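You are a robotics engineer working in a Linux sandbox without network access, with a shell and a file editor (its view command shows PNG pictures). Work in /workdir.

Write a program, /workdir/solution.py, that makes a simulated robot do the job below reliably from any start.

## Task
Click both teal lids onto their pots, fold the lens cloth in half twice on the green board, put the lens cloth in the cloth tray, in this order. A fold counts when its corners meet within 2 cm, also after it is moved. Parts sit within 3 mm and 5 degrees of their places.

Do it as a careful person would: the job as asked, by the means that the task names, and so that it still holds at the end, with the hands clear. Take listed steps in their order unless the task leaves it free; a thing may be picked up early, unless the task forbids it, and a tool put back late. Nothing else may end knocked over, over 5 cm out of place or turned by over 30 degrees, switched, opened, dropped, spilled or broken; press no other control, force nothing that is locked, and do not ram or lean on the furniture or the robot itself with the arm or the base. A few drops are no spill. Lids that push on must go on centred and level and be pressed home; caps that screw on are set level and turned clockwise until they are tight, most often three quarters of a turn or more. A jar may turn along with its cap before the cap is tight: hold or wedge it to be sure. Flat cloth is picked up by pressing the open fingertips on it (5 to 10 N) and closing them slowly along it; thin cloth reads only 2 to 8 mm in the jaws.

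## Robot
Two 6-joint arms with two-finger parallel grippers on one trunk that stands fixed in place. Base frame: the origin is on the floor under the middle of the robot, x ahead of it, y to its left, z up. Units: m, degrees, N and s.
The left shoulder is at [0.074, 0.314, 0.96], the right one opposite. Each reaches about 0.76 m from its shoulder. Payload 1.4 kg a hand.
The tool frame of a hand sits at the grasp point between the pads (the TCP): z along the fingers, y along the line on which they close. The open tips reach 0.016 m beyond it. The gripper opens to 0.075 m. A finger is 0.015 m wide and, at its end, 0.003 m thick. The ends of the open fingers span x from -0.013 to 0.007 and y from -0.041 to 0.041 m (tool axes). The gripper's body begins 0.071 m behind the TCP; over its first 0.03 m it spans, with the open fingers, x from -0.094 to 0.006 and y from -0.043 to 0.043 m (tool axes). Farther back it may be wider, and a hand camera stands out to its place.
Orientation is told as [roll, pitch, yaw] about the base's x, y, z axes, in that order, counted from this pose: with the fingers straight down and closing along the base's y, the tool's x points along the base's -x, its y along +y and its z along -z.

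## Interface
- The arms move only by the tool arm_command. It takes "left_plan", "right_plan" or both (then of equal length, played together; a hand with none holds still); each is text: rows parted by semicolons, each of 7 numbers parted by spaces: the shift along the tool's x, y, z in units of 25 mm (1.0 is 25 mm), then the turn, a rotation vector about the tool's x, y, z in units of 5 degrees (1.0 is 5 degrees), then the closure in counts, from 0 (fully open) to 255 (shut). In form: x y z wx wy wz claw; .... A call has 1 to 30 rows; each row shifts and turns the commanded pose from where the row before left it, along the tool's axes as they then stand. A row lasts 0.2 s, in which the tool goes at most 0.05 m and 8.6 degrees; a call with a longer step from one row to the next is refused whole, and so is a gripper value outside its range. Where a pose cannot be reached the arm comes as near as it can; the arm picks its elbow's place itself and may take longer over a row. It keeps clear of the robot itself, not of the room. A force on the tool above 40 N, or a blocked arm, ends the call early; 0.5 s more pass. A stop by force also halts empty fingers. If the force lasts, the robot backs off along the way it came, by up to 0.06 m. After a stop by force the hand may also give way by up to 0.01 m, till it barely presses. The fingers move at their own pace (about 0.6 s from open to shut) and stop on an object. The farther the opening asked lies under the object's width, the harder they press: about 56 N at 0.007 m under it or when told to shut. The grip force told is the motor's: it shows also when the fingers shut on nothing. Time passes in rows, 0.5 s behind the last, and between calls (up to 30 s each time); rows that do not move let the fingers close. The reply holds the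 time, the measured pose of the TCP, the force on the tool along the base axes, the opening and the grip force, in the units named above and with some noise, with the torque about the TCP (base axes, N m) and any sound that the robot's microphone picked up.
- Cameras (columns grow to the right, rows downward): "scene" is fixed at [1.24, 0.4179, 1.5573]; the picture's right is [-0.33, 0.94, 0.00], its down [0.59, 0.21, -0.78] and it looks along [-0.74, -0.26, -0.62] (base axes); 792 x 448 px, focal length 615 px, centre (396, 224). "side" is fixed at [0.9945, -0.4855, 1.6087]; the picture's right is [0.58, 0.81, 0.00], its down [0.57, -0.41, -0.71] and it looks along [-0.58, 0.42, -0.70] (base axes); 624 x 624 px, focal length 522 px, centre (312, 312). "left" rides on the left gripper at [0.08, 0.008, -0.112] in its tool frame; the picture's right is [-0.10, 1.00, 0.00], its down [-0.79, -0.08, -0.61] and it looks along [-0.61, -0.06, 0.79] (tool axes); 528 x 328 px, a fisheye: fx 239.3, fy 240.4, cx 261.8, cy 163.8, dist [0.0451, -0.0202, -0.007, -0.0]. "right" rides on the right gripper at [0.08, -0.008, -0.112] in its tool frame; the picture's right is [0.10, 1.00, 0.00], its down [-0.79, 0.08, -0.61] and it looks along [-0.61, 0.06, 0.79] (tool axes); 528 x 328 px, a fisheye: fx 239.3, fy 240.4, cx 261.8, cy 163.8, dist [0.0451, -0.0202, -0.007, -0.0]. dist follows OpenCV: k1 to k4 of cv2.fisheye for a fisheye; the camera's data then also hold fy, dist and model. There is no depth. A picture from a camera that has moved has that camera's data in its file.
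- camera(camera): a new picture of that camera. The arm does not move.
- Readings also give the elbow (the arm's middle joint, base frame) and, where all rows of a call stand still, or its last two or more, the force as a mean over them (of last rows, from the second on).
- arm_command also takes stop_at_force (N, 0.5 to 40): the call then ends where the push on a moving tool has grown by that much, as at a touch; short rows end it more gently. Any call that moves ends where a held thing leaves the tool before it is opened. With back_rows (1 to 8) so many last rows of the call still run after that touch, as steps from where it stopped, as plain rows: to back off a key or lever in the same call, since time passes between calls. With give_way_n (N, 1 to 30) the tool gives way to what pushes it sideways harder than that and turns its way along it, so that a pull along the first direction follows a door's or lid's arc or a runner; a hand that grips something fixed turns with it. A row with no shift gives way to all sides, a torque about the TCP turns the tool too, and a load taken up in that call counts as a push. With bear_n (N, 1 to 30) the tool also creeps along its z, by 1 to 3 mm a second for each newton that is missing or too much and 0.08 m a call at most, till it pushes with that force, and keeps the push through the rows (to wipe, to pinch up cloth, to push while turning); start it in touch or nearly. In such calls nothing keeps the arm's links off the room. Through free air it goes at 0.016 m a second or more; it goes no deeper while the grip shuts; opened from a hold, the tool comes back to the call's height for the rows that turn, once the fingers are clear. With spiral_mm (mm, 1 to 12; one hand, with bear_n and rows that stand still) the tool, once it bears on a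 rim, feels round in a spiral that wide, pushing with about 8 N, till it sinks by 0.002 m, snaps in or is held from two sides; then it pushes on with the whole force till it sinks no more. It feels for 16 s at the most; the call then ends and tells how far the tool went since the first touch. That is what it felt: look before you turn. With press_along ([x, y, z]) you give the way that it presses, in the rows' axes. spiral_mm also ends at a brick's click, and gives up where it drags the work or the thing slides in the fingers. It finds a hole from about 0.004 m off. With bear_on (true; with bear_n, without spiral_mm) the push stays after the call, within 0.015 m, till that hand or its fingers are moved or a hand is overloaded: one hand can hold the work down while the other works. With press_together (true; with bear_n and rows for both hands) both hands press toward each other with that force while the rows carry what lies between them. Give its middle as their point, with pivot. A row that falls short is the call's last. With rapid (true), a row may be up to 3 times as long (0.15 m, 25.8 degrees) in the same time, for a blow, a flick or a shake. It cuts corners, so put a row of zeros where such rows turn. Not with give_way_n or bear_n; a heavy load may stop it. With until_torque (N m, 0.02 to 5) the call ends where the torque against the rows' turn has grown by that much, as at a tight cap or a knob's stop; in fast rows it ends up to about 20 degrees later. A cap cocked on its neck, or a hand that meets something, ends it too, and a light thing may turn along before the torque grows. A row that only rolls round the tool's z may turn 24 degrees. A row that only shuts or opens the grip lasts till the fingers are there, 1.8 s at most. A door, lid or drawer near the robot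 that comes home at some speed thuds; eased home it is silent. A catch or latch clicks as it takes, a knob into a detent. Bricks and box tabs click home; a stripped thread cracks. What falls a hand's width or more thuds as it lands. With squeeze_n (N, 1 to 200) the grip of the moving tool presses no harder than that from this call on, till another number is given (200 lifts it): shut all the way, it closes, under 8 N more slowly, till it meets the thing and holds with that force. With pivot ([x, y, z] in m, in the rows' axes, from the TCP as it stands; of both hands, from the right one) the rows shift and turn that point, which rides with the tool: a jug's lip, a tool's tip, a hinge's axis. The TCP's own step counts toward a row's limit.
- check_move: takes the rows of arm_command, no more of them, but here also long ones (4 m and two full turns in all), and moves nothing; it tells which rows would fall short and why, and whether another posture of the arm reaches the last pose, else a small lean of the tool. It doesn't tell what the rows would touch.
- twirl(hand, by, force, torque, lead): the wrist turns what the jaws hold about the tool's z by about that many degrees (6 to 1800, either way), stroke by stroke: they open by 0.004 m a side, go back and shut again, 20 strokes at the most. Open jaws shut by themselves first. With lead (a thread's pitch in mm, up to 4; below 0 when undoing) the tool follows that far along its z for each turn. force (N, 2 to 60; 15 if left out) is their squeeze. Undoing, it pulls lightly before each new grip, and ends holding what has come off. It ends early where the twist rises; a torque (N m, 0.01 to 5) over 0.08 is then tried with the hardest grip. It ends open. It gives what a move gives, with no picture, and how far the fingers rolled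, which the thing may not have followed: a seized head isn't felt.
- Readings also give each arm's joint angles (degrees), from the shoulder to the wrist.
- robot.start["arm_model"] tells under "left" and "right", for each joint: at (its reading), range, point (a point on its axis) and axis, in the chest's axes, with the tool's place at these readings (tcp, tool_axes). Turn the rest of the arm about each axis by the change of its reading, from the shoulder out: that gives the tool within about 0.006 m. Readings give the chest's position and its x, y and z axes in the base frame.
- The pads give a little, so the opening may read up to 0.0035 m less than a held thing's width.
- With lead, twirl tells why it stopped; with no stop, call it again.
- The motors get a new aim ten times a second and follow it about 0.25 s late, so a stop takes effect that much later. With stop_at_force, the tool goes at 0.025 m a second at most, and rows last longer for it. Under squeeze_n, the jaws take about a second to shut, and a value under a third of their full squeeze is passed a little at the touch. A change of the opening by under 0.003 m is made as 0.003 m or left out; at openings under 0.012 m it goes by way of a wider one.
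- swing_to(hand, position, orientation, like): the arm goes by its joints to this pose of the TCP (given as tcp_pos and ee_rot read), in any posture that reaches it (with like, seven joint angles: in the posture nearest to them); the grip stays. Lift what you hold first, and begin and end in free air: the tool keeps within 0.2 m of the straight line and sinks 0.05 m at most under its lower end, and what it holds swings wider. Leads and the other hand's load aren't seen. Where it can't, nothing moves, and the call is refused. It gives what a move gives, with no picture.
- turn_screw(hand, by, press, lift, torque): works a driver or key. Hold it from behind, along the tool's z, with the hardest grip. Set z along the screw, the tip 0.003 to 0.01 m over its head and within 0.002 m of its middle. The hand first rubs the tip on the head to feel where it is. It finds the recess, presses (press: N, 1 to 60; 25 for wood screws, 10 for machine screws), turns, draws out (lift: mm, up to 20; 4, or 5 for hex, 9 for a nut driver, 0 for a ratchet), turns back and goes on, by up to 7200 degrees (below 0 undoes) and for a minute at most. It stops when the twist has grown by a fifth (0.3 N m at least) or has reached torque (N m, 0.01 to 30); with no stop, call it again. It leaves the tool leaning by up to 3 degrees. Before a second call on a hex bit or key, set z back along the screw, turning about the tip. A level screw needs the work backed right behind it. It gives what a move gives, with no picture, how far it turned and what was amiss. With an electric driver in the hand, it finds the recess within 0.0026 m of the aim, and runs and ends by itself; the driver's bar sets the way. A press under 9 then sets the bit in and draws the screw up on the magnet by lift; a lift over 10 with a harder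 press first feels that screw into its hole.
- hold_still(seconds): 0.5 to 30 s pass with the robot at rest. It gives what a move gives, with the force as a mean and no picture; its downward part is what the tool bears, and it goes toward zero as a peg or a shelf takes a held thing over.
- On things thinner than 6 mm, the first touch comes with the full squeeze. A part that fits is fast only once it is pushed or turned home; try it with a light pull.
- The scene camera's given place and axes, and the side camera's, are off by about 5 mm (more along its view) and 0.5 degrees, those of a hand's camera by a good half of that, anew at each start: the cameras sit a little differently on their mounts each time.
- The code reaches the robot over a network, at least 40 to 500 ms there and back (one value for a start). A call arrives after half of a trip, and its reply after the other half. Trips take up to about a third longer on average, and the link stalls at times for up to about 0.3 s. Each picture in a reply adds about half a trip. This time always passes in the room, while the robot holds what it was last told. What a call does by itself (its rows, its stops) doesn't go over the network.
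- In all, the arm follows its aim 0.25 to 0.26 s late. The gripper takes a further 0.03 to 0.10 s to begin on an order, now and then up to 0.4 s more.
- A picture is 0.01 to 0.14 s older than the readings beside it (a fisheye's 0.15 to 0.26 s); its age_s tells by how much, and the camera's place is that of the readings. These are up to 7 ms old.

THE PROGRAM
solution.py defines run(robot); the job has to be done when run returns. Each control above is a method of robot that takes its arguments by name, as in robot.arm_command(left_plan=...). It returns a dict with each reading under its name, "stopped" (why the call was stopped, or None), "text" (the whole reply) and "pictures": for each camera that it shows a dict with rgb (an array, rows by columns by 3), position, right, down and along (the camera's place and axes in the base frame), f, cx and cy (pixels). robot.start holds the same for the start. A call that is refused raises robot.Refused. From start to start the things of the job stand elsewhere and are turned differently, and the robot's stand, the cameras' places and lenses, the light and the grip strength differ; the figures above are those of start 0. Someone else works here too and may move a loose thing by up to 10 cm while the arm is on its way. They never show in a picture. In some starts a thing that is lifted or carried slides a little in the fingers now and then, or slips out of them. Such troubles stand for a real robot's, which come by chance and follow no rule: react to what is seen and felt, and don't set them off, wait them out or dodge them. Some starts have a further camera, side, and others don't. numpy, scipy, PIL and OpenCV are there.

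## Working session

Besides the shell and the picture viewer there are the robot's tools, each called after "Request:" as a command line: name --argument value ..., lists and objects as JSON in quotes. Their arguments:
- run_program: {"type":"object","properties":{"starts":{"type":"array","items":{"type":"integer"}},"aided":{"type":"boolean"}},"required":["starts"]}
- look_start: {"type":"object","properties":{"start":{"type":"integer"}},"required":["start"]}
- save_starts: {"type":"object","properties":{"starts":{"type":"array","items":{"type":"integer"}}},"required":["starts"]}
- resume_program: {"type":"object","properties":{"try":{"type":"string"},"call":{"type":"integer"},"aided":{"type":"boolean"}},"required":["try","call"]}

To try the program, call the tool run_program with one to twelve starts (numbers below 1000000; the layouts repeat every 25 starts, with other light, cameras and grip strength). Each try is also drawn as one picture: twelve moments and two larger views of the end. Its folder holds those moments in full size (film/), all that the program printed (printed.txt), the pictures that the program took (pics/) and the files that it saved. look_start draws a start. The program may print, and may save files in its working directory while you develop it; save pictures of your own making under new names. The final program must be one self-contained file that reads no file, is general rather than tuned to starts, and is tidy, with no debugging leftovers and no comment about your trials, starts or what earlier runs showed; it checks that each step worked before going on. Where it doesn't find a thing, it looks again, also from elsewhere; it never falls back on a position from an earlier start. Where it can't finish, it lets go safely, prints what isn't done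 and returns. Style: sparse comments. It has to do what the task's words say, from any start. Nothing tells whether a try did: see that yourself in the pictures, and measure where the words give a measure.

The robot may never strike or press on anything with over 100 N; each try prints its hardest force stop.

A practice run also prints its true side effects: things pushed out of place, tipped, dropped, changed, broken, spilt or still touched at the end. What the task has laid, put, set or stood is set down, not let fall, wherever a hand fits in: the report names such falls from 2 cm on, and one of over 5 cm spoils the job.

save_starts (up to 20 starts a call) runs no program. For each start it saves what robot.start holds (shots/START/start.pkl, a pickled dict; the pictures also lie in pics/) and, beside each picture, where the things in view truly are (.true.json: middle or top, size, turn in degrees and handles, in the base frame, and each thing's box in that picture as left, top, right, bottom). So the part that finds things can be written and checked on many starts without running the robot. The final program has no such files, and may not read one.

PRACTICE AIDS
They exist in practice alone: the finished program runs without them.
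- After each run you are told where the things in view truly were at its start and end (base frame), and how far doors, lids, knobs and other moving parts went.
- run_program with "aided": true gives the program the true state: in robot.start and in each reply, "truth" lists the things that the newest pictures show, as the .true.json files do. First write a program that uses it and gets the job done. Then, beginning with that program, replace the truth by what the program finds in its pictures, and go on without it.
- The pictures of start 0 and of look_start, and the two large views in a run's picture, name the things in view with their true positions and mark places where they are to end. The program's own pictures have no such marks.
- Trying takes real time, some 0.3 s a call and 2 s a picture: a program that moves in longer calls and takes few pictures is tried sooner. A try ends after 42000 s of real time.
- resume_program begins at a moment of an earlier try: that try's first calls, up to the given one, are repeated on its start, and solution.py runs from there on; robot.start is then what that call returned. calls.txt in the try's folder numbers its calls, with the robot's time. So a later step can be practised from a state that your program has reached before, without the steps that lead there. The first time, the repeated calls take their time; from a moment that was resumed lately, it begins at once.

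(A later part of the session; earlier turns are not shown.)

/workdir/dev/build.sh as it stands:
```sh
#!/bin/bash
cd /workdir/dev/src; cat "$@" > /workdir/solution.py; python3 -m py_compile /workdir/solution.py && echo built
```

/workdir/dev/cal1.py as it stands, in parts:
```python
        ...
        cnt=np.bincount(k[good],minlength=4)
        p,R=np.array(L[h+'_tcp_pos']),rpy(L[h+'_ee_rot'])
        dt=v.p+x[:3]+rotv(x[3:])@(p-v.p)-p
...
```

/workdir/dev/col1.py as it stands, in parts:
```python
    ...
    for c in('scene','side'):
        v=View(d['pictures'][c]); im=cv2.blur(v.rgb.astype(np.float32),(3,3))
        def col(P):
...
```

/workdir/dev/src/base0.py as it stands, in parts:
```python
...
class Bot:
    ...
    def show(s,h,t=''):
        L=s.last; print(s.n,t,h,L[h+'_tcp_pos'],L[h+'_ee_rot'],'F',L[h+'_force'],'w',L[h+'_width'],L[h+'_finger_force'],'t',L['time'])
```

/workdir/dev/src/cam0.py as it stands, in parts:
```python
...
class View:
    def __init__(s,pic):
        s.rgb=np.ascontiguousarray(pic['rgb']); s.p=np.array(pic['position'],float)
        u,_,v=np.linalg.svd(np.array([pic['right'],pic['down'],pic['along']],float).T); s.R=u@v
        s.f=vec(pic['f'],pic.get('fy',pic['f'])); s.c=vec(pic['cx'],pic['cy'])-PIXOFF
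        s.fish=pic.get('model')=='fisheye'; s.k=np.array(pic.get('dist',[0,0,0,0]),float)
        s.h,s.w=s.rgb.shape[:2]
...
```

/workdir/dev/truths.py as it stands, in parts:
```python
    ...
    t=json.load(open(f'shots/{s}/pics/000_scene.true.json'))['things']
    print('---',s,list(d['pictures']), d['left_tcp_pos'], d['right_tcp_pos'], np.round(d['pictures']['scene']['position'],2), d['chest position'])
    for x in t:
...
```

```bash
cd /workdir/dev; cat > src/a_geo.py <<'E'
"""Click both lids onto their pots, spread and fold the lens cloth twice, and lay it in its tray."""
import cv2
import numpy as np
from scipy import ndimage
from scipy.optimize import least_squares
from scipy.spatial.transform import Rotation

HANDS = ("left", "right")
OTHER = {"left": "right", "right": "left"}

# Sizes of the bench and of the things on it, in metres.
TABLE_Z = 0.750
BOARD_Z = 0.762
BOARD_HALF = np.array([0.17, 0.18])

# The arm's geometry; the fingertips are given in the tool frame.
BASE = {"left": np.array([0.06, 0.3, 0.96]), "right": np.array([0.06, -0.3, 0.96])}
SHOULDER, UPPER_ARM, FOREARM, WRIST, ELBOW_ZERO = 0.02, 0.264, 0.2522, 0.074, 13.77
TOOL = np.array([0.044, 0.0, 0.1667])
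TIP = np.array([-0.003, 0.0, 0.016])
FULL_WIDTH = 0.075

UP = np.array([0.0, 0.0, 1.0])
DOWN = np.diag([-1.0, 1.0, -1.0])


class Trouble(Exception):
    """A step could not be done."""


# ---------------------------------------------------------------- geometry

def vec(*values):
    return np.array(values, float)


def norm(v):
    return np.linalg.norm(v, axis=-1)


def unit(v):
    v = np.asarray(v, float)
    return v / (norm(v)[..., None] + 1e-12)


def at(xy, z):
    return vec(xy[0], xy[1], z)


def across(v):
    return vec(-v[1], v[0])


def bearing(v):
    return np.degrees(np.arctan2(v[1], v[0]))


def toward(degrees):
    return vec(np.cos(np.radians(degrees)), np.sin(np.radians(degrees)))


def wrap(degrees, period=360):
    return (degrees + period / 2) % period - period / 2


def rot_exp(v):
    return Rotation.from_rotvec(v).as_matrix()


def rot_log(R):
    return Rotation.from_matrix(R).as_rotvec()


def rot_x(degrees):
    c, s = toward(degrees)
    return np.array([[1, 0, 0], [0, c, -s], [0, s, c]])


def rot_y(degrees):
    c, s = toward(degrees)
    return np.array([[c, 0, s], [0, 1, 0], [-s, 0, c]])


def rot_z(degrees):
    c, s = toward(degrees)
    return np.array([[c, -s, 0], [s, c, 0], [0, 0, 1]])


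def nearest_rotation(M):
    u, _, v = np.linalg.svd(np.asarray(M, float))
    return u @ v


def aim(yaw, tilt=0.0):
    """Tool axes with level jaws, the fingers leaning by tilt from straight down toward yaw."""
    return rot_z(yaw) @ rot_y(-tilt) @ DOWN


def heading(hand, p):
    return bearing(np.asarray(p)[:2] - BASE[hand][:2])


def forward(hand, q):
    """TCP pose for the joints (heading, shoulder, elbow, pitch, side, roll), and the links' ends."""
    joints = [vec(SHOULDER, 0, 0)]
    for length, angle in ((UPPER_ARM, q[1]), (FOREARM, q[1] + q[2] - ELBOW_ZERO), (WRIST, q[1] + q[2] + q[3])):
        c, s = toward(angle)
        joints.append(joints[-1] + length * vec(s, 0, c))
    turn = rot_z(q[0])
    joints = BASE[hand] + np.array(joints) @ turn.T
    R = turn @ rot_y(q[1] + q[2] + q[3] - 180) @ rot_x(q[4]) @ rot_z(-q[5]) @ DOWN
    return joints[-1] + R @ TOOL, R, joints


def inverse(hand, p, R):
    """Joints for a TCP pose, and how much farther the arm could stretch."""
    w = p - R @ TOOL - BASE[hand]
    turn = np.arctan2(w[1], w[0])
    out, side = vec(np.cos(turn), np.sin(turn), 0), vec(-np.sin(turn), np.cos(turn), 0)
    pitch = np.arctan2(R[:, 2] @ out, R[2, 2]) % (2 * np.pi)
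    lean = np.arcsin(np.clip(R[:, 2] @ side, -1, 1))
    r, u = w @ out - SHOULDER - WRIST * np.sin(pitch), w[2] - WRIST * np.cos(pitch)
    span = np.hypot(r, u)
    bend = np.arccos(np.clip((span ** 2 - UPPER_ARM ** 2 - FOREARM ** 2) / (2 * UPPER_ARM * FOREARM), -1, 1))
    shoulder = np.arctan2(r, u) - np.arctan2(FOREARM * np.sin(bend), UPPER_ARM + FOREARM * np.cos(bend))
    axis = UP * np.sin(pitch) - out * np.cos(pitch)
    roll = np.arctan2(R[:, 1] @ axis, -R[:, 0] @ axis)
    q = np.degrees([turn, shoulder, bend, pitch - shoulder - bend, lean, roll])
    return q + vec(0, 0, ELBOW_ZERO, -ELBOW_ZERO, 0, 0), UPPER_ARM + FOREARM - span


def leeway(hand, p, R):
    """Least distance from a limit of the arm, in degrees or millimetres; below 0 is out of reach."""
    q, slack = inverse(hand, p, R)
    return min(slack * 1000 - 7, 112 - q[1], 168 - q[2], 84 - abs(q[3]), 82 - abs(q[4]), 110 - abs(q[5]))


def between(a, b, t):
    return a[0] + (b[0] - a[0]) * t, a[1] @ rot_exp(rot_log(a[1].T @ b[1]) * t)


class ArmModel:
    """Maps what the motors read to where the hand and its camera truly are."""

    # Joint offsets (degrees), sag (degrees a metre of lever), camera shift (mm), camera turn (degrees).
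    USUAL = vec(0, 0, 0, 0, 0, 0, 1.8, 1.5, 2.2, 0, 0, 0, 0, 0, 0)
    SPREAD = vec(1.5, 1.5, 2, 3, 3, 4, 1, 1, 1, 2.5, 2.5, 2.5, 0.25, 0.25, 0.25)

    def __init__(self, hand, start):
        self.hand = hand
        self.errors = self.USUAL.copy()
        model, picture = start["arm_model"][hand], View(start["pictures"][hand])
        p, R = np.add(model["tcp"], start["chest position"]), nearest_rotation(np.transpose(model["tool_axes"]))
        self.mount = R.T @ (picture.p - p), R.T @ picture.R

    def joint_errors(self, q):
        p, R, joints = forward(self.hand, q)
        out = toward(q[0])
        shoulder, elbow, wrist, load = (x[:2] @ out for x in (*joints[:3], p - 0.1 * R[:, 2]))
        levers = vec((elbow + load) / 2 - shoulder, load - elbow, load - wrist)
        return self.errors[:6] + np.r_[0, self.errors[6:9] * levers, 0, 0]

    def true(self, p, R):
        q = inverse(self.hand, p, R)[0]
        return forward(self.hand, q + self.joint_errors(q))[:2]

    def read(self, p, R):
        q = inverse(self.hand, p, R)[0]
        return forward(self.hand, q - self.joint_errors(q))[:2]

    def camera_mount(self):
        return self.mount[0] + self.errors[9:12] / 1000, rot_exp(np.radians(self.errors[12:])) @ self.mount[1]

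    def true_tool(self, camera_p, camera_R):
        R = camera_R @ self.mount[1].T
        return self.true(camera_p - R @ self.mount[0], R)

    def true_camera(self, camera_p, camera_R):
        p, R = self.true_tool(camera_p, camera_R)
        shift, turn = self.camera_mount()
        return p + R @ shift, R @ turn


# ---------------------------------------------------------------- pictures

class View:
    """A picture with its camera."""

    def __init__(self, picture):
        self.rgb = np.ascontiguousarray(picture["rgb"])
        self.height, self.width = self.rgb.shape[:2]
        self.p = np.array(picture["position"], float)
        self.R = nearest_rotation(np.transpose([picture["right"], picture["down"], picture["along"]]))
        self.told = self.p, self.R
        self.focal = vec(picture["f"], picture.get("fy", picture["f"]))
        self.centre = vec(picture["cx"], picture["cy"]) - 0.5
        self.fisheye = picture.get("model") == "fisheye"
        self.dist = np.array(picture.get("dist", np.zeros(4)), float)
        self.tool = None

    def bend(self, angle):
        q, k = angle * angle, self.dist
        return angle * (1 + q * (k[0] + q * (k[1] + q * (k[2] + q * k[3]))))

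    def pixel(self, points):
        X = (np.asarray(points, float) - self.p) @ self.R
        if not self.fisheye:
            return X[..., :2] / np.maximum(X[..., 2:], 1e-3) * self.focal + self.centre
        r = norm(X[..., :2]) + 1e-12
        scale = self.bend(np.minimum(np.arctan2(r, X[..., 2]), 1.45)) / r
        return X[..., :2] * scale[..., None] * self.focal + self.centre

    def own_rays(self, pixels):
        m = (np.asarray(pixels, float) - self.centre) / self.focal
        if not self.fisheye:
            return unit(np.concatenate([m, np.ones_like(m[..., :1])], -1))
        r = np.minimum(norm(m), 1.35) + 1e-12
        angle = r
        for _ in range(8):
            angle = angle + r - self.bend(angle)
        return np.concatenate([unit(m) * np.sin(angle)[..., None], np.cos(angle)[..., None]], -1)

    def rays(self, pixels):
        return self.own_rays(pixels) @ self.R.T

    def on_level(self, pixels, z):
        d = self.rays(pixels)
        return self.p + d * ((z - self.p[2]) / np.minimum(d[..., 2], -1e-3))[..., None]

    def inside(self, pixels, border=2):
        ok = np.all((pixels >= border) & (pixels <= vec(self.width, self.height) - 1 - border), -1)
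        return ok & (norm((pixels - self.centre) / self.focal) < 1.08) if self.fisheye else ok

    def sample(self, image, pixels):
        pixels = np.asarray(pixels)
        return ndimage.map_coordinates(image, [pixels[..., 1], pixels[..., 0]], order=1, mode="nearest")

    def smooth(self, sigma=0.7):
        return cv2.GaussianBlur(self.rgb.astype(np.float32), (0, 0), sigma)


def hues(image):
    """Log ratios of green to red and of blue to green."""
    logs = np.log(np.asarray(image, np.float32) + 6)
    return logs[..., 1] - logs[..., 0], logs[..., 2] - logs[..., 1]


class Plan:
    """A level grid on which pictures are redrawn as seen from straight above."""

    def __init__(self, low, high, cell):
        self.low, self.cell = np.asarray(low, float), cell
        self.shape = tuple(np.ceil((np.asarray(high) - self.low) / cell).astype(int)[::-1])
        self.xy = self.place(np.indices(self.shape)[::-1].transpose(1, 2, 0))

    def place(self, cells):
        return self.low + np.asarray(cells) * self.cell

    def index(self, xy):
        return (np.asarray(xy) - self.low) / self.cell

    def draw(self, view, image, z):
        pixels = view.pixel(np.dstack([self.xy, np.full(self.shape, z)])).astype(np.float32)
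        return cv2.remap(image, pixels, None, cv2.INTER_LINEAR), view.inside(pixels)


def blobs(mask, least):
    """Connected parts of a mask with at least so many cells, the largest first."""
    count, labels, stats, _ = cv2.connectedComponentsWithStats(mask.astype(np.uint8))
    order = sorted(range(1, count), key=lambda k: -stats[k, 4])
    return [labels == k for k in order if stats[k, 4] >= least]


def outline(mask):
    return max(cv2.findContours(mask.astype(np.uint8), cv2.RETR_EXTERNAL, cv2.CHAIN_APPROX_NONE)[0], key=len)[:, 0]


def disc(radius):
    return cv2.getStructuringElement(cv2.MORPH_ELLIPSE, (2 * radius + 1, 2 * radius + 1))


def opened(mask, radius):
    return cv2.morphologyEx(mask.astype(np.uint8), cv2.MORPH_OPEN, disc(radius)) > 0


def closed(mask, radius):
    return cv2.morphologyEx(mask.astype(np.uint8), cv2.MORPH_CLOSE, disc(radius)) > 0


def edge_points(view, mask, level, reach=4):
    """Sub-pixel outline of a mask where level falls, with the colours inside and outside of it."""
    points = outline(mask).astype(float)
    along = unit(np.roll(points, -4, 0) - np.roll(points, 4, 0))
    outward = np.c_[-along[:, 1], along[:, 0]]
    steps = np.arange(-reach, reach + 0.01, 0.25)
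    profile = view.sample(level, points[:, None] + steps[:, None] * outward[:, None])
    middle = (profile[:, :4].mean(1) + profile[:, -4:].mean(1)) / 2
    i, n = np.maximum((profile < middle[:, None]).argmax(1), 1), np.arange(len(points))
    part = np.clip((profile[n, i - 1] - middle) / (profile[n, i - 1] - profile[n, i] + 1e-9), 0, 1)
    points = points + outward * (steps[i - 1] + 0.25 * part)[:, None]
    image = view.smooth()
    inner, outer = (np.stack([view.sample(image[..., k], points + s * reach * outward) for k in range(3)], -1)
                    for s in (-1, 1))
    keep = view.inside(points, reach)
    return points[keep], inner[keep], outer[keep]
E
cat > src/b_robot.py <<'E'


# ---------------------------------------------------------------- the robot

class Arms:
    """Moves the hands through true poses and takes pictures with corrected cameras."""

    def __init__(self, robot):
        self.robot = robot
        self.reply = robot.start
        self.models = {hand: ArmModel(hand, robot.start) for hand in HANDS}
        self.fixed = [name for name in robot.start["pictures"] if name not in HANDS]
        self.fixed_poses = {}
        self.asked = {hand: self.reading(hand) for hand in HANDS}
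        self.opening = {hand: FULL_WIDTH if self.width(hand) > 0.07 else 0.0 for hand in HANDS}

    def reading(self, hand):
        turn = Rotation.from_euler("xyz", self.reply[hand + "_ee_rot"], degrees=True).as_matrix()
        return np.array(self.reply[hand + "_tcp_pos"], float), turn @ DOWN

    def pose(self, hand):
        return self.models[hand].true(*self.reading(hand))

    def aimed(self, hand):
        return self.models[hand].true(*self.asked[hand])

    def tip(self, hand):
        p, R = self.pose(hand)
        return p + R @ TIP

    def width(self, hand):
        return self.reply[hand + "_width"]

    def force(self, hand):
        return np.array(self.reply.get(hand + "_mean force", self.reply[hand + "_force"]), float)

    def correct(self, name, view):
        if name in HANDS:
            view.tool = self.models[name].true_tool(*view.told)
            view.p, view.R = self.models[name].true_camera(*view.told)
        elif name in self.fixed_poses:
            view.p, view.R = self.fixed_poses[name]
        return view

    def look(self, name):
        return self.correct(name, View(self.robot.camera(camera=name)["pictures"][name]))

    def send(self, rows, **options):
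        plans = {hand + "_plan": ";".join(
            " ".join(f"{v:.4f}" for v in np.r_[shift / 0.025, np.degrees(turn) / 5])
            + f" {round(255 * (1 - opening / FULL_WIDTH))}" for shift, turn, opening in steps)
            for hand, steps in rows.items()}
        self.reply = self.robot.arm_command(**plans, **options)
        for hand, steps in rows.items():
            self.opening[hand] = steps[-1][2]
        return self.reply["stopped"]

    def follow(self, paths, **options):
        """Play lists of (position, axes, opening), one row each; returns why it stopped, if it did."""
        for first in range(0, len(next(iter(paths.values()))), 30):
            rows, ends = {}, {}
            for hand, path in paths.items():
                p, R = self.asked[hand]
                rows[hand] = []
                for P, Q, opening in path[first:first + 30]:
                    P, Q = self.models[hand].read(P, Q)
                    rows[hand].append((R.T @ (P - p), rot_log(R.T @ Q), opening))
                    p, R = P, Q
                ends[hand] = p, R
            stopped = self.send(rows, **options)
            for hand in paths:
                # The commanded pose is not told, so its estimate is drawn toward the readings.
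                trust = 1.0 if stopped or "bear_n" in options else 0.25
                self.asked[hand] = between(ends[hand], self.reading(hand), trust)
            if stopped:
                return stopped
        return None

    def move(self, goals, step=0.04, turn=7.5, rest=0, **options):
        """Straight legs through goals, which hold for each hand a list of (position, axes[, opening])."""
        paths = {hand: [] for hand in goals}
        now = {hand: (*self.aimed(hand), self.opening[hand]) for hand in goals}
        for leg in zip(*goals.values()):
            count = 1
            for hand, goal in zip(goals, leg):
                angle = np.degrees(norm(rot_log(now[hand][1].T @ goal[1])))
                count = max(count, int(np.ceil(max(norm(goal[0] - now[hand][0]) / step, angle / turn))))
            for hand, goal in zip(goals, leg):
                opening = goal[2] if len(goal) > 2 else now[hand][2]
                paths[hand] += [(*between(now[hand], goal, i / count), opening) for i in range(1, count + 1)]
                now[hand] = (goal[0], goal[1], opening)
        return self.follow({hand: path + path[-1:] * rest for hand, path in paths.items()}, **options)

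    def go(self, hand, *goals, **options):
        return self.move({hand: goals}, **options)

    def settle(self, goals, within=0.001, tries=3):
        """Make up for what the soft joints leave the hands short of their poses."""
        for _ in range(tries):
            rows = {}
            for hand, goal in goals.items():
                (p, R), (P, Q) = self.reading(hand), self.models[hand].read(*goal[:2])
                shift, turn = R.T @ (P - p), rot_log(R.T @ Q)
                if within < norm(shift) < 0.03:
                    rows[hand] = [(0.85 * shift, 0.6 * turn.clip(-0.05, 0.05), self.opening[hand])]
            if not rows or self.send(rows):
                break
        for hand in goals:
            self.asked[hand] = self.reading(hand)

    def grip(self, openings, rows=1, **options):
        """Change the openings evenly over so many rows, with the arms still."""
        still = np.zeros(3)
        stopped = self.send({hand: [(still, still, w) for w in np.linspace(self.opening[hand], width, rows + 1)[1:]]
                             for hand, width in openings.items()}, **options)
        if "bear_n" in options:
            self.asked.update({hand: self.reading(hand) for hand in openings})
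        return stopped

    def swing(self, goals, rest=0):
        """Go to poses along straight lines in the joints, which keeps within their ranges."""
        joints = {hand: (inverse(hand, *self.aimed(hand))[0], inverse(hand, *goal[:2])[0])
                  for hand, goal in goals.items()}
        count = 2
        while True:
            paths = {hand: [forward(hand, a + (b - a) * t)[:2] for t in np.linspace(0, 1, count + 1)]
                     for hand, (a, b) in joints.items()}
            worst = max(max(norm(b[0] - a[0]) / 0.044, np.degrees(norm(rot_log(a[1].T @ b[1]))) / 7.8)
                        for path in paths.values() for a, b in zip(path, path[1:]))
            if worst <= 1:
                break
            count = int(np.ceil(count * worst))
        openings = {hand: goal[2] if len(goal) > 2 else self.opening[hand] for hand, goal in goals.items()}
        return self.follow({hand: [(*pose, openings[hand]) for pose in path[1:] + path[-1:] * rest]
                            for hand, path in paths.items()})

    def park(self, *hands):
        """Draw hands back beside the trunk, out of the cameras' way."""
        self.swing({hand: forward(hand, vec(25 if hand == "left" else -25, -22, 118, 58, 0, 0))[:2] for hand in hands})


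# ---------------------------------------------------------------- the board and calibration

BENCH = Plan((0.2, -0.8), (0.9, 0.85), 0.003)


class Board:
    def __init__(self, centre, yaw):
        self.centre, self.yaw = np.asarray(centre, float), yaw

    def local(self, xy):
        return (np.asarray(xy)[..., :2] - self.centre) @ rot_z(self.yaw)[:2, :2]

    def place(self, local):
        return self.centre + np.asarray(local) @ rot_z(self.yaw)[:2, :2].T

    def beyond(self, xy):
        return (np.abs(self.local(xy)) - BOARD_HALF).max(-1)

    def height(self, xy):
        return np.where(self.beyond(xy) < 0, BOARD_Z, TABLE_Z)

    def misfit(self, p, rays):
        """Angles by which rays from p miss the board's edge."""
        steep = np.maximum(-rays[:, 2], 0.05)
        reach = (p[2] - BOARD_Z) / steep
        return self.beyond(p + rays * reach[:, None]) / reach * np.sqrt(steep)


def rough_board(view):
    image, seen = BENCH.draw(view, view.smooth(), BOARD_Z)
    for part in blobs(opened((hues(image)[0] > 0.09) & seen, 4), 0.06 / BENCH.cell ** 2):
        centre, size, angle = cv2.minAreaRect(outline(part))
        if np.all(np.abs(np.array(size) * BENCH.cell - 0.35) < 0.06):
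            return Board(BENCH.place(centre), wrap(angle, 90))
    return None


def board_edge(view, board):
    """Rays, in the camera's axes, to where the board's green top meets the wood."""
    image = view.smooth()
    grid = np.indices(image.shape[:2])[::-1].transpose(1, 2, 0)
    near = board.beyond(view.on_level(grid, BOARD_Z)) < 0.08
    parts = blobs(opened((hues(image)[0] > 0.08) & near, 1), 500)
    if not parts:
        return np.zeros((0, 3))
    points, inner, outer = edge_points(view, parts[0], image[..., 1] - image[..., 0])
    return view.own_rays(points[(hues(inner)[0] > 0.1) & (hues(outer)[0] < -0.09)][::3])


def calibrate(arms, board):
    """Fit the arms' and cameras' errors, and the board's place, to pictures of the board's edge."""
    postures = ((8, 25, 80, 62, -16, -55), (4, 12, 105, 35, -12, -65), (0, 40, 62, 62, 0, 0),
                (-4, 22, 96, 35, 5, 68), (-12, 8, 95, 54, 21, 50), (0, 16, 88, 62, -4, 0))
    shots = []
    for hand in ("right", "left"):
        mirror = vec(1, 1, 1, 1, 1, 1) if hand == "right" else vec(-1, 1, 1, 1, -1, -1)
        for posture in postures:
            q = mirror * posture + vec(heading(hand, board.centre), 0, 0, 0, 0, 0)
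            arms.swing({hand: forward(hand, q)[:2]}, rest=2)
            shots.append((hand, arms.look(hand)))
        arms.park(hand)
    fixed = [(name, arms.look(name)) for name in arms.fixed]
    edges = [board_edge(view, board) for _, view in shots + fixed]

    def unpack(x):
        for k, hand in enumerate(HANDS):
            arms.models[hand].errors = ArmModel.USUAL + ArmModel.SPREAD * x[3 + 15 * k:18 + 15 * k]
        for k, (name, view) in enumerate(fixed):
            shift, turn = x[33 + 6 * k:39 + 6 * k].reshape(2, 3)
            arms.fixed_poses[name] = (view.told[0] + view.told[1] @ (shift * vec(0.005, 0.005, 0.01)),
                                      rot_exp(np.radians(0.5 * turn)) @ view.told[1])
        return Board(board.centre + 0.02 * x[:2], board.yaw + 3 * x[2])

    def misfits(x):
        fitted = unpack(x)
        views = [arms.correct(name, view) for name, view in shots + fixed]
        return [fitted.misfit(view.p, rays @ view.R.T) * view.focal[0] for view, rays in zip(views, edges)]

    def cost(x, scale):
        pixels = np.concatenate(misfits(x))
        return np.r_[0.35 * np.sign(pixels) * scale * np.sqrt(np.log1p((pixels / scale) ** 2)), x]

    x = np.zeros(33 + 6 * len(fixed))
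    for scale in (12, 3, 1.2):
        x = least_squares(cost, x, args=(scale,), max_nfev=12, ftol=1e-3).x
    good = [len(m) > 30 and np.mean(np.abs(m) < 3) > 0.6 for m in misfits(x)]
    return unpack(x), all(sum(g for g, (name, _) in zip(good, shots) if name == hand) >= 5 for hand in HANDS)
E
cat > src/dbg.py <<'E'


import json as _json, pickle as _pickle, os as _os
class Spy:
    """Development only: logs calls and keeps the truth."""
    def __init__(s,robot):
        s.r=robot; s.start=robot.start; s.Refused=robot.Refused; s.n=0; s.f=open('log.jsonl','w'); s.truth={}; s.keep(robot.start); s.t=0; s.npic=0
    def keep(s,r):
        new={}
        for t in r.get('truth') or []:
            if 'centre' in t: new.setdefault(t['name'],[]).append(t)
        s.truth.update(new)
    def __getattr__(s,name):
        def f(**k):
            r=getattr(s.r,name)(**k); s.n+=1; s.keep(r); s.t=r.get('time',s.t)
            d={a:b for a,b in r.items() if a not in('pictures','text','truth')}; d['n']=s.n; d['call']=name
            d['args']={a:(b if not a.endswith('_plan') else b.count(';')+1) for a,b in k.items()}
            d['truth']=[t for n in('lens cloth','teal lid','lens pad holder','green board','cloth tray') for t in s.truth.get(n,[])]
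            s.f.write(_json.dumps(d,default=lambda o:np.asarray(o).tolist())+'\n'); s.f.flush()
            return r
        return f
def mm(v): return np.round(np.asarray(v)*1000).astype(int).tolist()
def cloth_truth(spy): return spy.truth['lens cloth'][0]
def say_cloth(spy,t=''):
    c=cloth_truth(spy); print(f'[{spy.n}]',t,'corners',mm(c['own_corners']),'open',c['lies_open'],'top',c['top_z'])
def say_hand(arms,h,t=''):
    r=arms.reply; print(f'[{arms.robot.n}]',t,h,'tip',mm(arms.tip(h)),'F',r.get(h+'_mean force',r[h+'_force']),'w',r[h+'_width'],r[h+'_finger_force'],r['stopped'] or '')
_shots=[]
def snap(arms,*cams):
    for c in cams or arms.fixed:
        v=arms.look(c); _shots.append((arms.robot.n,c,v))
    _pickle.dump([(n,c,dict(v.__dict__)) for n,c,v in _shots],open('snaps.pkl','wb'))
def save_cal(arms,board,key):
    _os.makedirs('/workdir/dev/cal',exist_ok=True)
    _pickle.dump(({h:(m.errors,m.mount) for h,m in arms.models.items()},arms.fixed_poses,board.centre,board.yaw),open(f'/workdir/dev/cal/{key}.pkl','wb'))
def run_key(): return _os.path.basename(_os.getcwd()).split('start')[1].split('_')[0]
def load_cal(robot):
    st=dict(robot.start); sh=_pickle.load(open(f'/workdir/shots/{run_key()}/start.pkl','rb'))
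    keep=robot.start; robot.start=sh; arms=Arms(robot); robot.start=keep
    if 'left_tcp_pos' not in keep: keep=robot.hold_still(seconds=0.5)
    arms.reply=keep; arms.asked={h:arms.reading(h) for h in HANDS}; arms.opening={h:(0.0 if keep[h+'_finger_force']>3 else min(FULL_WIDTH,arms.width(h))) for h in HANDS}
    m,arms.fixed_poses,c,y=_pickle.load(open(f'/workdir/dev/cal/{run_key()}.pkl','rb'))
    for h in HANDS: arms.models[h].errors,arms.models[h].mount=m[h]
    return arms,Board(c,y)
E
cat > src/e_cal2.py <<'E'
def run(robot):
    import time
    spy=Spy(robot); arms=Arms(spy)
    board=rough_board(View(robot.start['pictures']['scene']))
    arms.park('left'); t=time.process_time()
    board,ok=calibrate(arms,board); save_cal(arms,board,run_key())
    t0=spy.truth['green board'][0]
    print(ok,np.round(board.centre,4),round(board.yaw,2),t0['centre'],t0['yaw']+90,'cpu',time.process_time()-t)
    for h in HANDS: print(h,np.round(arms.models[h].errors,2).tolist())
E
cat > dl.py <<'E'
import json,glob,os,pickle,sys
for _f in os.environ.get('MODS','a_geo b_robot').split(): exec(open(f'/workdir/dev/src/{_f}.py').read())
np.set_printoptions(suppress=True,linewidth=200)
def loadpic(f):
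    d=json.load(open(f[:-4]+'.json')); d['rgb']=cv2.imread(f)[...,::-1].copy(); return d
def start(s): return pickle.load(open(f'/workdir/shots/{s}/start.pkl','rb'))
def truth(s,n): return [t for t in json.load(open(f'/workdir/shots/{s}/pics/000_scene.true.json'))['things'] if t['name']==n and 'centre' in t]
def mkview(d):
    v=View.__new__(View); v.__dict__.update(d); return v
def snaps(run): return [(n,c,mkview(d)) for n,c,d in pickle.load(open(f'/workdir/runs/{run}/snaps.pkl','rb'))]
def grid(ims,cols,out):
    h=max(i.shape[0] for i in ims); w=max(i.shape[1] for i in ims); rows=(len(ims)+cols-1)//cols
    S=np.zeros((rows*h,cols*w,3),np.uint8)
    for k,i in enumerate(ims): S[k//cols*h:k//cols*h+i.shape[0],k%cols*w:k%cols*w+i.shape[1]]=i
    cv2.imwrite(out,S[...,::-1])
def label(im,t):
    im=np.ascontiguousarray(im).copy(); cv2.putText(im,str(t),(3,14),0,0.5,(0,0,0),3); cv2.putText(im,str(t),(3,14),0,0.5,(0,255,255),1); return im
def mm(v): return np.round(np.asarray(v)*1000).astype(int).tolist()
E
cat > t1.py <<'E'
exec(open('dl.py').read())
for s in range(40):
    d=start(s); t=truth(s,'green board')[0]; o=[]
    for c in('scene','side'):
        b=rough_board(View(d['pictures'][c])); o.append(None if b is None else (mm(b.centre-t['centre'][:2]),round(b.yaw-90-t['yaw'],1)))
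    print(s,o,d['arm_model']['left']['point'][0],d['arm_model']['right']['point'][0], d['pictures']['left']['f'], d['pictures']['left']['dist'])
print(forward('left',vec(25,-22,118,58,0,0)))
for q in ((8, 25, 80, 62, -16, -55), (4, 12, 105, 35, -12, -65), (0, 40, 62, 62, 0, 0),(-4, 22, 96, 35, 5, 68), (-12, 8, 95, 54, 21, 50), (0, 16, 88, 62, -4, 0)): print(forward('right',vec(*q))[0])
E
python3 t1.py; ./build.sh a_geo.py b_robot.py dbg.py e_cal2.py
```

```text
0 [([14, 9], -0.4), ([-1, 2], -0.4)] [0.06, 0.3, -0.0409] [0.06, -0.3, -0.0409] 239.3 [ 0.0451 -0.0202 -0.007  -0.    ]
1 [([8, 0], 0.2), ([6, 0], -0.0)] [0.06, 0.3, -0.0409] [0.06, -0.3, -0.0409] 239.3 [ 0.0451 -0.0202 -0.007  -0.    ]
2 [([-6, 2], 0.4), ([-2, 2], 0.4)] [0.06, 0.3, -0.0409] [0.06, -0.3, -0.0409] 239.3 [ 0.0451 -0.0202 -0.007  -0.    ]
3 [([2, 1], -0.2), ([-1, 3], 0.3)] [0.06, 0.3, -0.0409] [0.06, -0.3, -0.0409] 239.3 [ 0.0451 -0.0202 -0.007  -0.    ]
4 [([-6, -7], -0.2), ([6, 11], -0.3)] [0.06, 0.3, -0.0409] [0.06, -0.3, -0.0409] 239.3 [ 0.0451 -0.0202 -0.007  -0.    ]
5 [([6, -7], 0.2), ([-7, 2], -0.2)] [0.06, 0.3, -0.0409] [0.06, -0.3, -0.0409] 239.3 [ 0.0451 -0.0202 -0.007  -0.    ]
6 [([-10, -6], 0.2), ([3, 4], -1.0)] [0.06, 0.3, -0.0409] [0.06, -0.3, -0.0409] 239.3 [ 0.0451 -0.0202 -0.007  -0.    ]
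7 [([-18, 1], -0.5), ([3, -5], -0.5)] [0.06, 0.3, -0.0409] [0.06, -0.3, -0.0409] 239.3 [ 0.0451 -0.0202 -0.007  -0.    ]
8 [([-14, -12], -1.2), ([8, 2], -0.7)] [0.06, 0.3, -0.0409] [0.06, -0.3, -0.0409] 239.3 [ 0.0451 -0.0202 -0.007  -0.    ]
9 [([5, -3], 0.1), ([9, 13], 1.0)] [0.06, 0.3, -0.0409] [0.06, -0.3, -0.0409] 239.3 [ 0.0451 -0.0202 -0.007  -0.    ]
10 [([8, -1], -0.6), ([-3, 4], -0.4)] [0.06, 0.3, -0.0409] [0.06, -0.3, -0.0409] 239.3 [ 0.0451 -0.0202 -0.007  -0.    ]
11 [([1, -3], 0.3), ([3, -2], 0.2)] [0.06, 0.3, -0.0409] [0.06, -0.3, -0.0409] 239.3 [ 0.0451 -0.0202 -0.007  -0.    ]
12 [([14, 11], 0.1), ([0, 5], 0.5)] [0.06, 0.3, -0.0409] [0.06, -0.3, -0.0409] 239.3 [ 0.0451 -0.0202 -0.007  -0.    ]
13 [([-2, 3], -0.3), ([-1, 4], -0.3)] [0.06, 0.3, -0.0409] [0.06, -0.3, -0.0409] 239.3 [ 0.0451 -0.0202 -0.007  -0.    ]
14 [([1, -9], -0.4), ([7, 7], -0.1)] [0.06, 0.3, -0.0409] [0.06, -0.3, -0.0409] 239.3 [ 0.0451 -0.0202 -0.007  -0.    ]
15 [([-3, 16], 0.0), ([9, 7], 0.0)] [0.06, 0.3, -0.0409] [0.06, -0.3, -0.0409] 239.3 [ 0.0451 -0.0202 -0.007  -0.    ]
16 [([2, -4], 0.1), ([1, 2], -1.0)] [0.06, 0.3, -0.0409] [0.06, -0.3, -0.0409] 239.3 [ 0.0451 -0.0202 -0.007  -0.    ]
17 [([1, -17], 0.1), ([-2, 0], -0.2)] [0.06, 0.3, -0.0409] [0.06, -0.3, -0.0409] 239.3 [ 0.0451 -0.0202 -0.007  -0.    ]
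18 [([-5, 6], -0.1), ([6, -8], 0.1)] [0.06, 0.3, -0.0409] [0.06, -0.3, -0.0409] 239.3 [ 0.0451 -0.0202 -0.007  -0.    ]
19 [([11, -2], -0.4), ([3, 3], -0.5)] [0.06, 0.3, -0.0409] [0.06, -0.3, -0.0409] 239.3 [ 0.0451 -0.0202 -0.007  -0.    ]
20 [([0, -9], 0.0), ([1, 4], -0.3)] [0.06, 0.3, -0.0409] [0.06, -0.3, -0.0409] 239.3 [ 0.0451 -0.0202 -0.007  -0.    ]
21 [([-7, -7], 0.6), ([8, -10], -0.3)] [0.06, 0.3, -0.0409] [0.06, -0.3, -0.0409] 239.3 [ 0.0451 -0.0202 -0.007  -0.    ]
22 [([-7, -13], 0.5), ([-1, -13], 0.4)] [0.06, 0.3, -0.0409] [0.06, -0.3, -0.0409] 239.3 [ 0.0451 -0.0202 -0.007  -0.    ]
23 [([-2, 11], 0.8), ([-3, 3], 0.0)] [0.06, 0.3, -0.0409] [0.06, -0.3, -0.0409] 239.3 [ 0.0451 -0.0202 -0.007  -0.    ]
24 [([2, -5], 0.0), ([16, 13], 0.0)] [0.06, 0.3, -0.0409] [0.06, -0.3, -0.0409] 239.3 [ 0.0451 -0.0202 -0.007  -0.    ]
25 [([16, -9], -0.6), ([4, -4], -0.2)] [0.06, 0.3, -0.0409] [0.06, -0.3, -0.0409] 239.3 [ 0.0451 -0.0202 -0.007  -0.    ]
26 [([-1, 7], -0.7), ([0, 6], -0.3)] [0.06, 0.3, -0.0409] [0.06, -0.3, -0.0409] 239.3 [ 0.0451 -0.0202 -0.007  -0.    ]
27 [([-12, 0], 0.4), ([-5, -4], 0.3)] [0.06, 0.3, -0.0409] [0.06, -0.3, -0.0409] 239.3 [ 0.0451 -0.0202 -0.007  -0.    ]
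28 [([2, 3], 0.4), ([8, -8], 0.0)] [0.06, 0.3, -0.0409] [0.06, -0.3, -0.0409] 239.3 [ 0.0451 -0.0202 -0.007  -0.    ]
29 [([-5, 8], -0.1), ([7, 3], 0.0)] [0.06, 0.3, -0.0409] [0.06, -0.3, -0.0409] 239.3 [ 0.0451 -0.0202 -0.007  -0.    ]
30 [([1, -8], -0.2), ([1, 7], -0.1)] [0.06, 0.3, -0.0409] [0.06, -0.3, -0.0409] 239.3 [ 0.0451 -0.0202 -0.007  -0.    ]
31 [([-6, 1], 0.1), ([0, 0], 0.1)] [0.06, 0.3, -0.0409] [0.06, -0.3, -0.0409] 239.3 [ 0.0451 -0.0202 -0.007  -0.    ]
32 [([1, -16], -0.3), ([-5, -6], -0.4)] [0.06, 0.3, -0.0409] [0.06, -0.3, -0.0409] 239.3 [ 0.0451 -0.0202 -0.007  -0.    ]
33 [([-6, 9], -0.4), ([-2, 7], -0.5)] [0.06, 0.3, -0.0409] [0.06, -0.3, -0.0409] 239.3 [ 0.0451 -0.0202 -0.007  -0.    ]
34 [([3, -5], 1.0), ([-4, -2], 0.2)] [0.06, 0.3, -0.0409] [0.06, -0.3, -0.0409] 239.3 [ 0.0451 -0.0202 -0.007  -0.    ]
35 [([-10, -3], -0.4), ([4, -10], -0.4)] [0.06, 0.3, -0.0409] [0.06, -0.3, -0.0409] 239.3 [ 0.0451 -0.0202 -0.007  -0.    ]
36 [([4, -13], -0.0), ([0, 15], -0.3)] [0.06, 0.3, -0.0409] [0.06, -0.3, -0.0409] 239.3 [ 0.0451 -0.0202 -0.007  -0.    ]
37 [([0, -3], 0.2), ([-7, -6], 0.3)] [0.06, 0.3, -0.0409] [0.06, -0.3, -0.0409] 239.3 [ 0.0451 -0.0202 -0.007  -0.    ]
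38 [([3, 4], 0.0), ([2, -11], -0.4)] [0.06, 0.3, -0.0409] [0.06, -0.3, -0.0409] 239.3 [ 0.0451 -0.0202 -0.007  -0.    ]
39 [([5, -3], -0.2), ([6, -6], 0.0)] [0.06, 0.3, -0.0409] [0.06, -0.3, -0.0409] 239.3 [ 0.0451 -0.0202 -0.007  -0.    ]
(array([0.27475629, 0.4001425 , 1.00324511]), array([[-0.81458404, -0.42261826,  0.39729918],
       [-0.37984678,  0.90630779,  0.18526365],
       [-0.43837115,  0.        , -0.89879405]]), array([[ 0.07812616,  0.30845237,  0.96      ],
       [-0.01150419,  0.26665705,  1.20477654],
       [ 0.21496807,  0.3722628 ,  1.23887317],
       [ 0.24436821,  0.38597231,  1.17236241]]))
[ 0.47681148 -0.32280823  0.96961576]
[ 0.47551225 -0.34478944  0.94979384]
[ 0.52582599 -0.3         0.92652181]
[ 0.5187825  -0.27677677  0.92456703]
[ 0.43881147 -0.28727408  1.01351442]
[ 0.42040558 -0.3116284   0.96895996]
built
```

Request:
run_program --starts '[0,2,17]' --aided true

```text
start 0: the program ran to its end; ended at 43 s after 29 calls; force stops 0; side effects: none; picture: runs/005_start0/film.png
truly, at the start (base frame, m): lens pad holder middle [0.554, 0.279, 0.774], turned -89.0 degrees; teal lid middle [0.434, 0.369, 0.756], turned -79.0 degrees; teal lid middle [0.454, 0.281, 0.756], turned -73.0 degrees; lens cloth middle [0.469, -0.308, 0.77], its own corners [[0.567, -0.278, 0.751], [0.519, -0.367, 0.751], [0.489, -0.356, 0.781], [0.36, -0.224, 0.751]], 30% lying open; green board top [0.494, -0.007, 0.762], turned -92.0 degrees; cloth tray top [0.45, 0.581, 0.754], turned -89.0 degrees; green board middle [0.494, -0.007, 0.756], turned -92.0 degrees; cloth tray middle [0.45, 0.581, 0.76], turned -89.0 degrees
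truly, at the end (base frame, m): lens pad holder middle [0.554, 0.279, 0.774], turned -89.0 degrees; teal lid middle [0.434, 0.369, 0.756], turned -79.0 degrees; teal lid middle [0.454, 0.281, 0.756], turned -73.0 degrees; lens cloth middle [0.469, -0.308, 0.77], its own corners [[0.567, -0.278, 0.751], [0.519, -0.367, 0.751], [0.489, -0.356, 0.781], [0.36, -0.224, 0.751]], 30% lying open; green board top [0.494, -0.007, 0.762], turned -92.0 degrees; cloth tray top [0.45, 0.581, 0.754], turned -89.0 degrees; antistatic bag middle [0.38, -0.56, 0.761], turned -100.0 degrees; cloth tray middle [0.45, 0.581, 0.76], turned -89.0 degrees; grey instrument box middle [0.215, -0.725, 0.845], turned -86.0 degrees; antistatic bag middle [0.55, -0.535, 0.77], turned -78.0 degrees; stubby power driver middle [0.493, -0.675, 0.772], turned -28.0 degrees
True [ 0.4883 -0.0069] -2.33 [0.494, -0.007, 0.756] -2.0 cpu 4.321088809
left [-0.26, -0.83, -0.33, 1.87, 1.33, -1.45, 1.82, 1.24, 2.01, -3.54, -1.56, 3.02, 0.13, 0.06, 0.02]
right [-0.18, -0.87, 0.08, 2.14, 0.2, -3.98, 1.03, 1.51, 2.14, -0.17, -2.6, 0.04, 0.12, -0.05, 0.04]

start 2: the program ran to its end; ended at 43 s after 29 calls; force stops 0; side effects: none; picture: runs/005_start2/film.png
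truly, at the start (base frame, m): lens pad holder middle [0.572, 0.31, 0.774], turned 7.0 degrees; teal lid middle [0.448, 0.355, 0.756], turned -97.0 degrees; teal lid middle [0.429, 0.282, 0.756], turned -96.0 degrees; lens cloth middle [0.476, -0.309, 0.769], its own corners [[0.568, -0.243, 0.757], [0.55, -0.348, 0.751], [0.53, -0.355, 0.769], [0.346, -0.274, 0.753]], 29% lying open; green board top [0.541, 0.052, 0.762], turned -89.0 degrees; cloth tray top [0.47, 0.565, 0.754], turned -73.0 degrees; cloth tray middle [0.47, 0.565, 0.76], turned -73.0 degrees; green board middle [0.541, 0.052, 0.756], turned -89.0 degrees
truly, at the end (base frame, m): lens pad holder middle [0.572, 0.31, 0.774], turned 7.0 degrees; teal lid middle [0.448, 0.355, 0.756], turned -97.0 degrees; teal lid middle [0.429, 0.282, 0.756], turned -96.0 degrees; lens cloth middle [0.476, -0.309, 0.769], its own corners [[0.568, -0.243, 0.757], [0.55, -0.348, 0.751], [0.53, -0.355, 0.769], [0.346, -0.274, 0.753]], 29% lying open; green board top [0.541, 0.052, 0.762], turned -89.0 degrees; cloth tray top [0.47, 0.565, 0.754], turned -73.0 degrees; antistatic bag middle [0.38, -0.56, 0.761], turned -100.0 degrees; cloth tray middle [0.47, 0.565, 0.76], turned -73.0 degrees; grey instrument box middle [0.215, -0.725, 0.845], turned -86.0 degrees; antistatic bag middle [0.55, -0.535, 0.77], turned -78.0 degrees; stubby power driver middle [0.493, -0.675, 0.772], turned -28.0 degrees
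True [0.5307 0.0535] 1.71 [0.541, 0.052, 0.756] 1.0 cpu 4.401452299
left [-0.91, -0.12, -0.36, 2.93, 2.15, 3.94, 1.08, 0.95, 1.67, -2.73, -1.71, 5.41, 0.1, 0.02, 0.05]
right [0.56, -1.21, 0.12, 2.78, -0.71, -2.91, 2.33, 1.36, 2.06, -0.52, 1.33, 1.61, -0.27, -0.12, -0.04]

start 17: the program ran to its end; ended at 47 s after 29 calls; force stops 0; side effects: none; picture: runs/005_start17/film.png
truly, at the start (base frame, m): lens pad holder middle [0.617, 0.142, 0.774], turned 6.0 degrees; teal lid middle [0.499, 0.18, 0.756], turned -89.0 degrees; teal lid middle [0.469, 0.089, 0.756], turned -84.0 degrees; lens cloth middle [0.556, -0.477, 0.769], its own corners [[0.655, -0.427, 0.755], [0.643, -0.528, 0.751], [0.567, -0.592, 0.78], [0.479, -0.406, 0.751]], 30% lying open; green board top [0.567, -0.198, 0.762], turned -96.0 degrees; cloth tray top [0.539, 0.358, 0.754], turned -86.0 degrees; cloth tray middle [0.539, 0.358, 0.76], turned -86.0 degrees; green board middle [0.567, -0.198, 0.756], turned -96.0 degrees
truly, at the end (base frame, m): lens pad holder middle [0.617, 0.142, 0.774], turned 6.0 degrees; teal lid middle [0.499, 0.18, 0.756], turned -89.0 degrees; teal lid middle [0.469, 0.089, 0.756], turned -84.0 degrees; lens cloth middle [0.556, -0.477, 0.769], its own corners [[0.655, -0.427, 0.755], [0.643, -0.528, 0.751], [0.567, -0.592, 0.78], [0.479, -0.406, 0.751]], 30% lying open; green board top [0.567, -0.198, 0.762], turned -96.0 degrees; cloth tray top [0.539, 0.358, 0.754], turned -86.0 degrees; cloth tray middle [0.539, 0.358, 0.76], turned -86.0 degrees; green board middle [0.567, -0.198, 0.756], turned -96.0 degrees
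True [ 0.5725 -0.2006] -6.51 [0.567, -0.198, 0.756] -6.0 cpu 4.673175323000001
left [-0.51, -1.27, -0.44, 0.13, 0.94, -1.18, 2.32, 1.01, 1.83, -1.37, 4.19, -1.4, -0.01, -0.35, -0.1]
right [-0.67, -1.02, -0.87, 0.44, 1.17, -0.26, 1.82, 1.57, 2.38, 0.57, 0.04, -1.53, -0.16, -0.13, -0.0]
```

```bash
cd /workdir/dev; cat >> dl.py <<'E'
class Replay:
    def __init__(s,run,st):
        s.start=start(st); s.files=sorted(f for f in glob.glob(f'/workdir/runs/{run}/pics/*.png') if not os.path.basename(f).startswith('000')); s.i=0
        s.last=s.start
    def camera(s,camera):
        f=s.files[s.i]; s.i+=1; assert camera in f,(camera,f); return {'pictures':{camera:loadpic(f)}}
    def arm_command(s,**k): return s.start
E
cat > t2.py <<'E'
exec(open('dl.py').read())
src=open('src/b_robot.py').read()
variants={'base':src,'long':src.replace('max_nfev=12, ftol=1e-3','max_nfev=100')}
for name,code in variants.items():
  code=code.replace("    good = [len(m)","    print(np.round([np.median(np.abs(m)) for m in misfits(x)],2),[len(m) for m in misfits(x)],np.round([np.median(m) for m in misfits(x)],2))\n    good = [len(m)")
  exec(code)
  for st in (0,2,17):
    r=Replay(f'005_start{st}',st); arms=Arms(r); b=rough_board(View(r.start['pictures']['scene'])); b,ok=calibrate(arms,b)
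    t=truth(st,'green board')[0]; print(name,st,mm(b.centre-t['centre'][:2]),round(b.yaw-90-t['yaw'],2))
E
python3 t2.py
```

```text
[0.21 0.22 0.15 0.15 0.2  0.29 0.36 0.43 0.39 0.13 0.39 0.26 0.17 0.09] [164, 164, 138, 160, 162, 147, 183, 153, 162, 127, 122, 162, 164, 153] [-0.03  0.19  0.03  0.   -0.2  -0.04 -0.01  0.33  0.16  0.04 -0.39 -0.18 -0.12 -0.07]
base 0 [-6, 0] -0.33
[0.31 0.6  0.17 0.26 0.31 0.59 0.32 0.45 0.22 0.16 0.22 0.35 0.28 0.19] [227, 179, 164, 165, 158, 170, 166, 150, 148, 138, 132, 144, 109, 152] [-0.14  0.22  0.07  0.09 -0.31 -0.44  0.07  0.33  0.05  0.08 -0.17 -0.02 -0.26 -0.13]
base 2 [-10, 2] 0.71
[0.25 0.32 0.13 0.12 0.21 0.23 0.33 0.41 0.16 0.23 0.3  0.54 0.13 0.25] [163, 152, 133, 150, 120, 147, 163, 146, 136, 126, 130, 66, 149, 115] [ 0.14  0.08  0.02 -0.04 -0.21 -0.09 -0.02  0.24  0.1  -0.19 -0.16 -0.13 -0.1  -0.24]
base 17 [6, -3] -0.51
[0.21 0.22 0.15 0.15 0.2  0.29 0.35 0.43 0.39 0.13 0.39 0.26 0.17 0.09] [164, 164, 138, 160, 162, 147, 183, 153, 162, 127, 122, 162, 164, 153] [-0.03  0.19  0.03  0.   -0.2  -0.04 -0.01  0.33  0.16  0.04 -0.39 -0.18 -0.12 -0.07]
long 0 [-6, 0] -0.33
[0.3  0.6  0.17 0.26 0.31 0.58 0.31 0.45 0.23 0.16 0.22 0.35 0.28 0.19] [227, 179, 164, 165, 158, 170, 166, 150, 148, 138, 132, 144, 109, 152] [-0.13  0.21  0.07  0.09 -0.31 -0.44  0.07  0.33  0.05  0.08 -0.17 -0.02 -0.26 -0.13]
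long 2 [-10, 2] 0.71
[0.25 0.32 0.13 0.12 0.21 0.23 0.33 0.41 0.16 0.23 0.3  0.54 0.13 0.25] [163, 152, 133, 150, 120, 147, 163, 146, 136, 126, 130, 66, 149, 115] [ 0.14  0.08  0.02 -0.04 -0.21 -0.09 -0.02  0.24  0.1  -0.19 -0.16 -0.13 -0.1  -0.24]
long 17 [6, -3] -0.51
```

```bash
cd /workdir/dev; cat > src/x_util.py <<'E'
def tip_pose(p,R): return p-R@TIP,R
def best_aim(hand,p,yaws=None,tilts=range(0,41,5),need=3):
    h=heading(hand,p)
    for tilt in tilts:
        for yaw in (yaws if yaws is not None else [h]):
            R=aim(yaw,tilt)
            if leeway(hand,*tip_pose(p,R))>need: return R
def pinch(arms,hand,xy,z,R,width=0.04,force=7,rows=8):
    arms.go(hand,(*tip_pose(at(xy,z+.015),R),width),rest=1)
    arms.settle({hand:tip_pose(at(xy,z+.012),R)},0.002,2); say_hand(arms,hand,'above')
    still=np.zeros(3); along=(R.T@-UP).tolist()
    arms.send({hand:[(still,still,width)]*8},bear_n=force,press_along=along); say_hand(arms,hand,'pressed')
    arms.grip({hand:0.0},rows,bear_n=force,press_along=along); say_hand(arms,hand,'shut')
def high_aim(hand,p,twist=0):
    for tilt in range(0,100,5):
        R=aim(heading(hand,p),tilt)@rot_z(twist)
        if leeway(hand,*tip_pose(p,R))>6: return R
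E
cat > src/e_a.py <<'E'
def run(robot):
    spy=Spy(robot); arms,board=load_cal(spy); snap(arms,'scene')
    c=cloth_truth(spy); k=np.array(c['own_corners'][3])[:2]+vec(-.004,0); inward=unit(np.array(c['centre'][:2])-k)
    xy=k+inward*.02; h='right'
    R=best_aim(h,at(xy,.75),[wrap(bearing(inward)+90,180)],[10,15,20])
    arms.swing({h:(*tip_pose(at(xy,.86),R),0.04)},rest=2); snap(arms,h)
    pinch(arms,h,xy,TABLE_Z,R); snap(arms,h)
    arms.go(h,tip_pose(at(xy,.82),R),step=.02,rest=2); say_hand(arms,h,'lift'); snap(arms,h,'side')
    p=vec(.45,-.15,1.0); arms.swing({h:tip_pose(p,high_aim(h,p))}); snap(arms)
    p=vec(.47,-.03,1.22); arms.swing({h:tip_pose(p,high_aim(h,p))}); spy.hold_still(seconds=2); snap(arms,'scene','side',h); say_cloth(spy); say_hand(arms,h)
E
./build.sh a_geo.py b_robot.py dbg.py x_util.py e_a.py
cat > show.py <<'E'
exec(open('dl.py').read())
# show.py run [cols] [size] : fixed cameras cropped about the board, hand cameras whole
run=sys.argv[1]; cols=int(sys.argv[2]) if len(sys.argv)>2 else 4; S=int(sys.argv[3]) if len(sys.argv)>3 else 460
sel=sys.argv[4].split(',') if len(sys.argv)>4 else None
st=int(run.split('start')[1].split('_')[0]); c=np.array(truth(st,'green board')[0]['centre'])+vec(-.02,-.06,.1)
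ims=[]
for n,cam,v in snaps(run):
    if sel and cam not in sel: continue
    if cam in HANDS: im=cv2.resize(v.rgb[:,40:-40],None,fx=S/448,fy=S/448,interpolation=cv2.INTER_CUBIC)
    else:
        u=v.pixel(c); k=S/(0.72*v.focal[0]/norm(c-v.p)); im=cv2.warpAffine(v.rgb,np.array([[k,0,S/2-k*u[0]],[0,k,S*.4-k*u[1]]]),(S,int(S*.8)),flags=cv2.INTER_CUBIC)
    ims.append(label(im,f'{n} {cam}'))
grid(ims,cols,'s1.png')
E
```

```text
built
```

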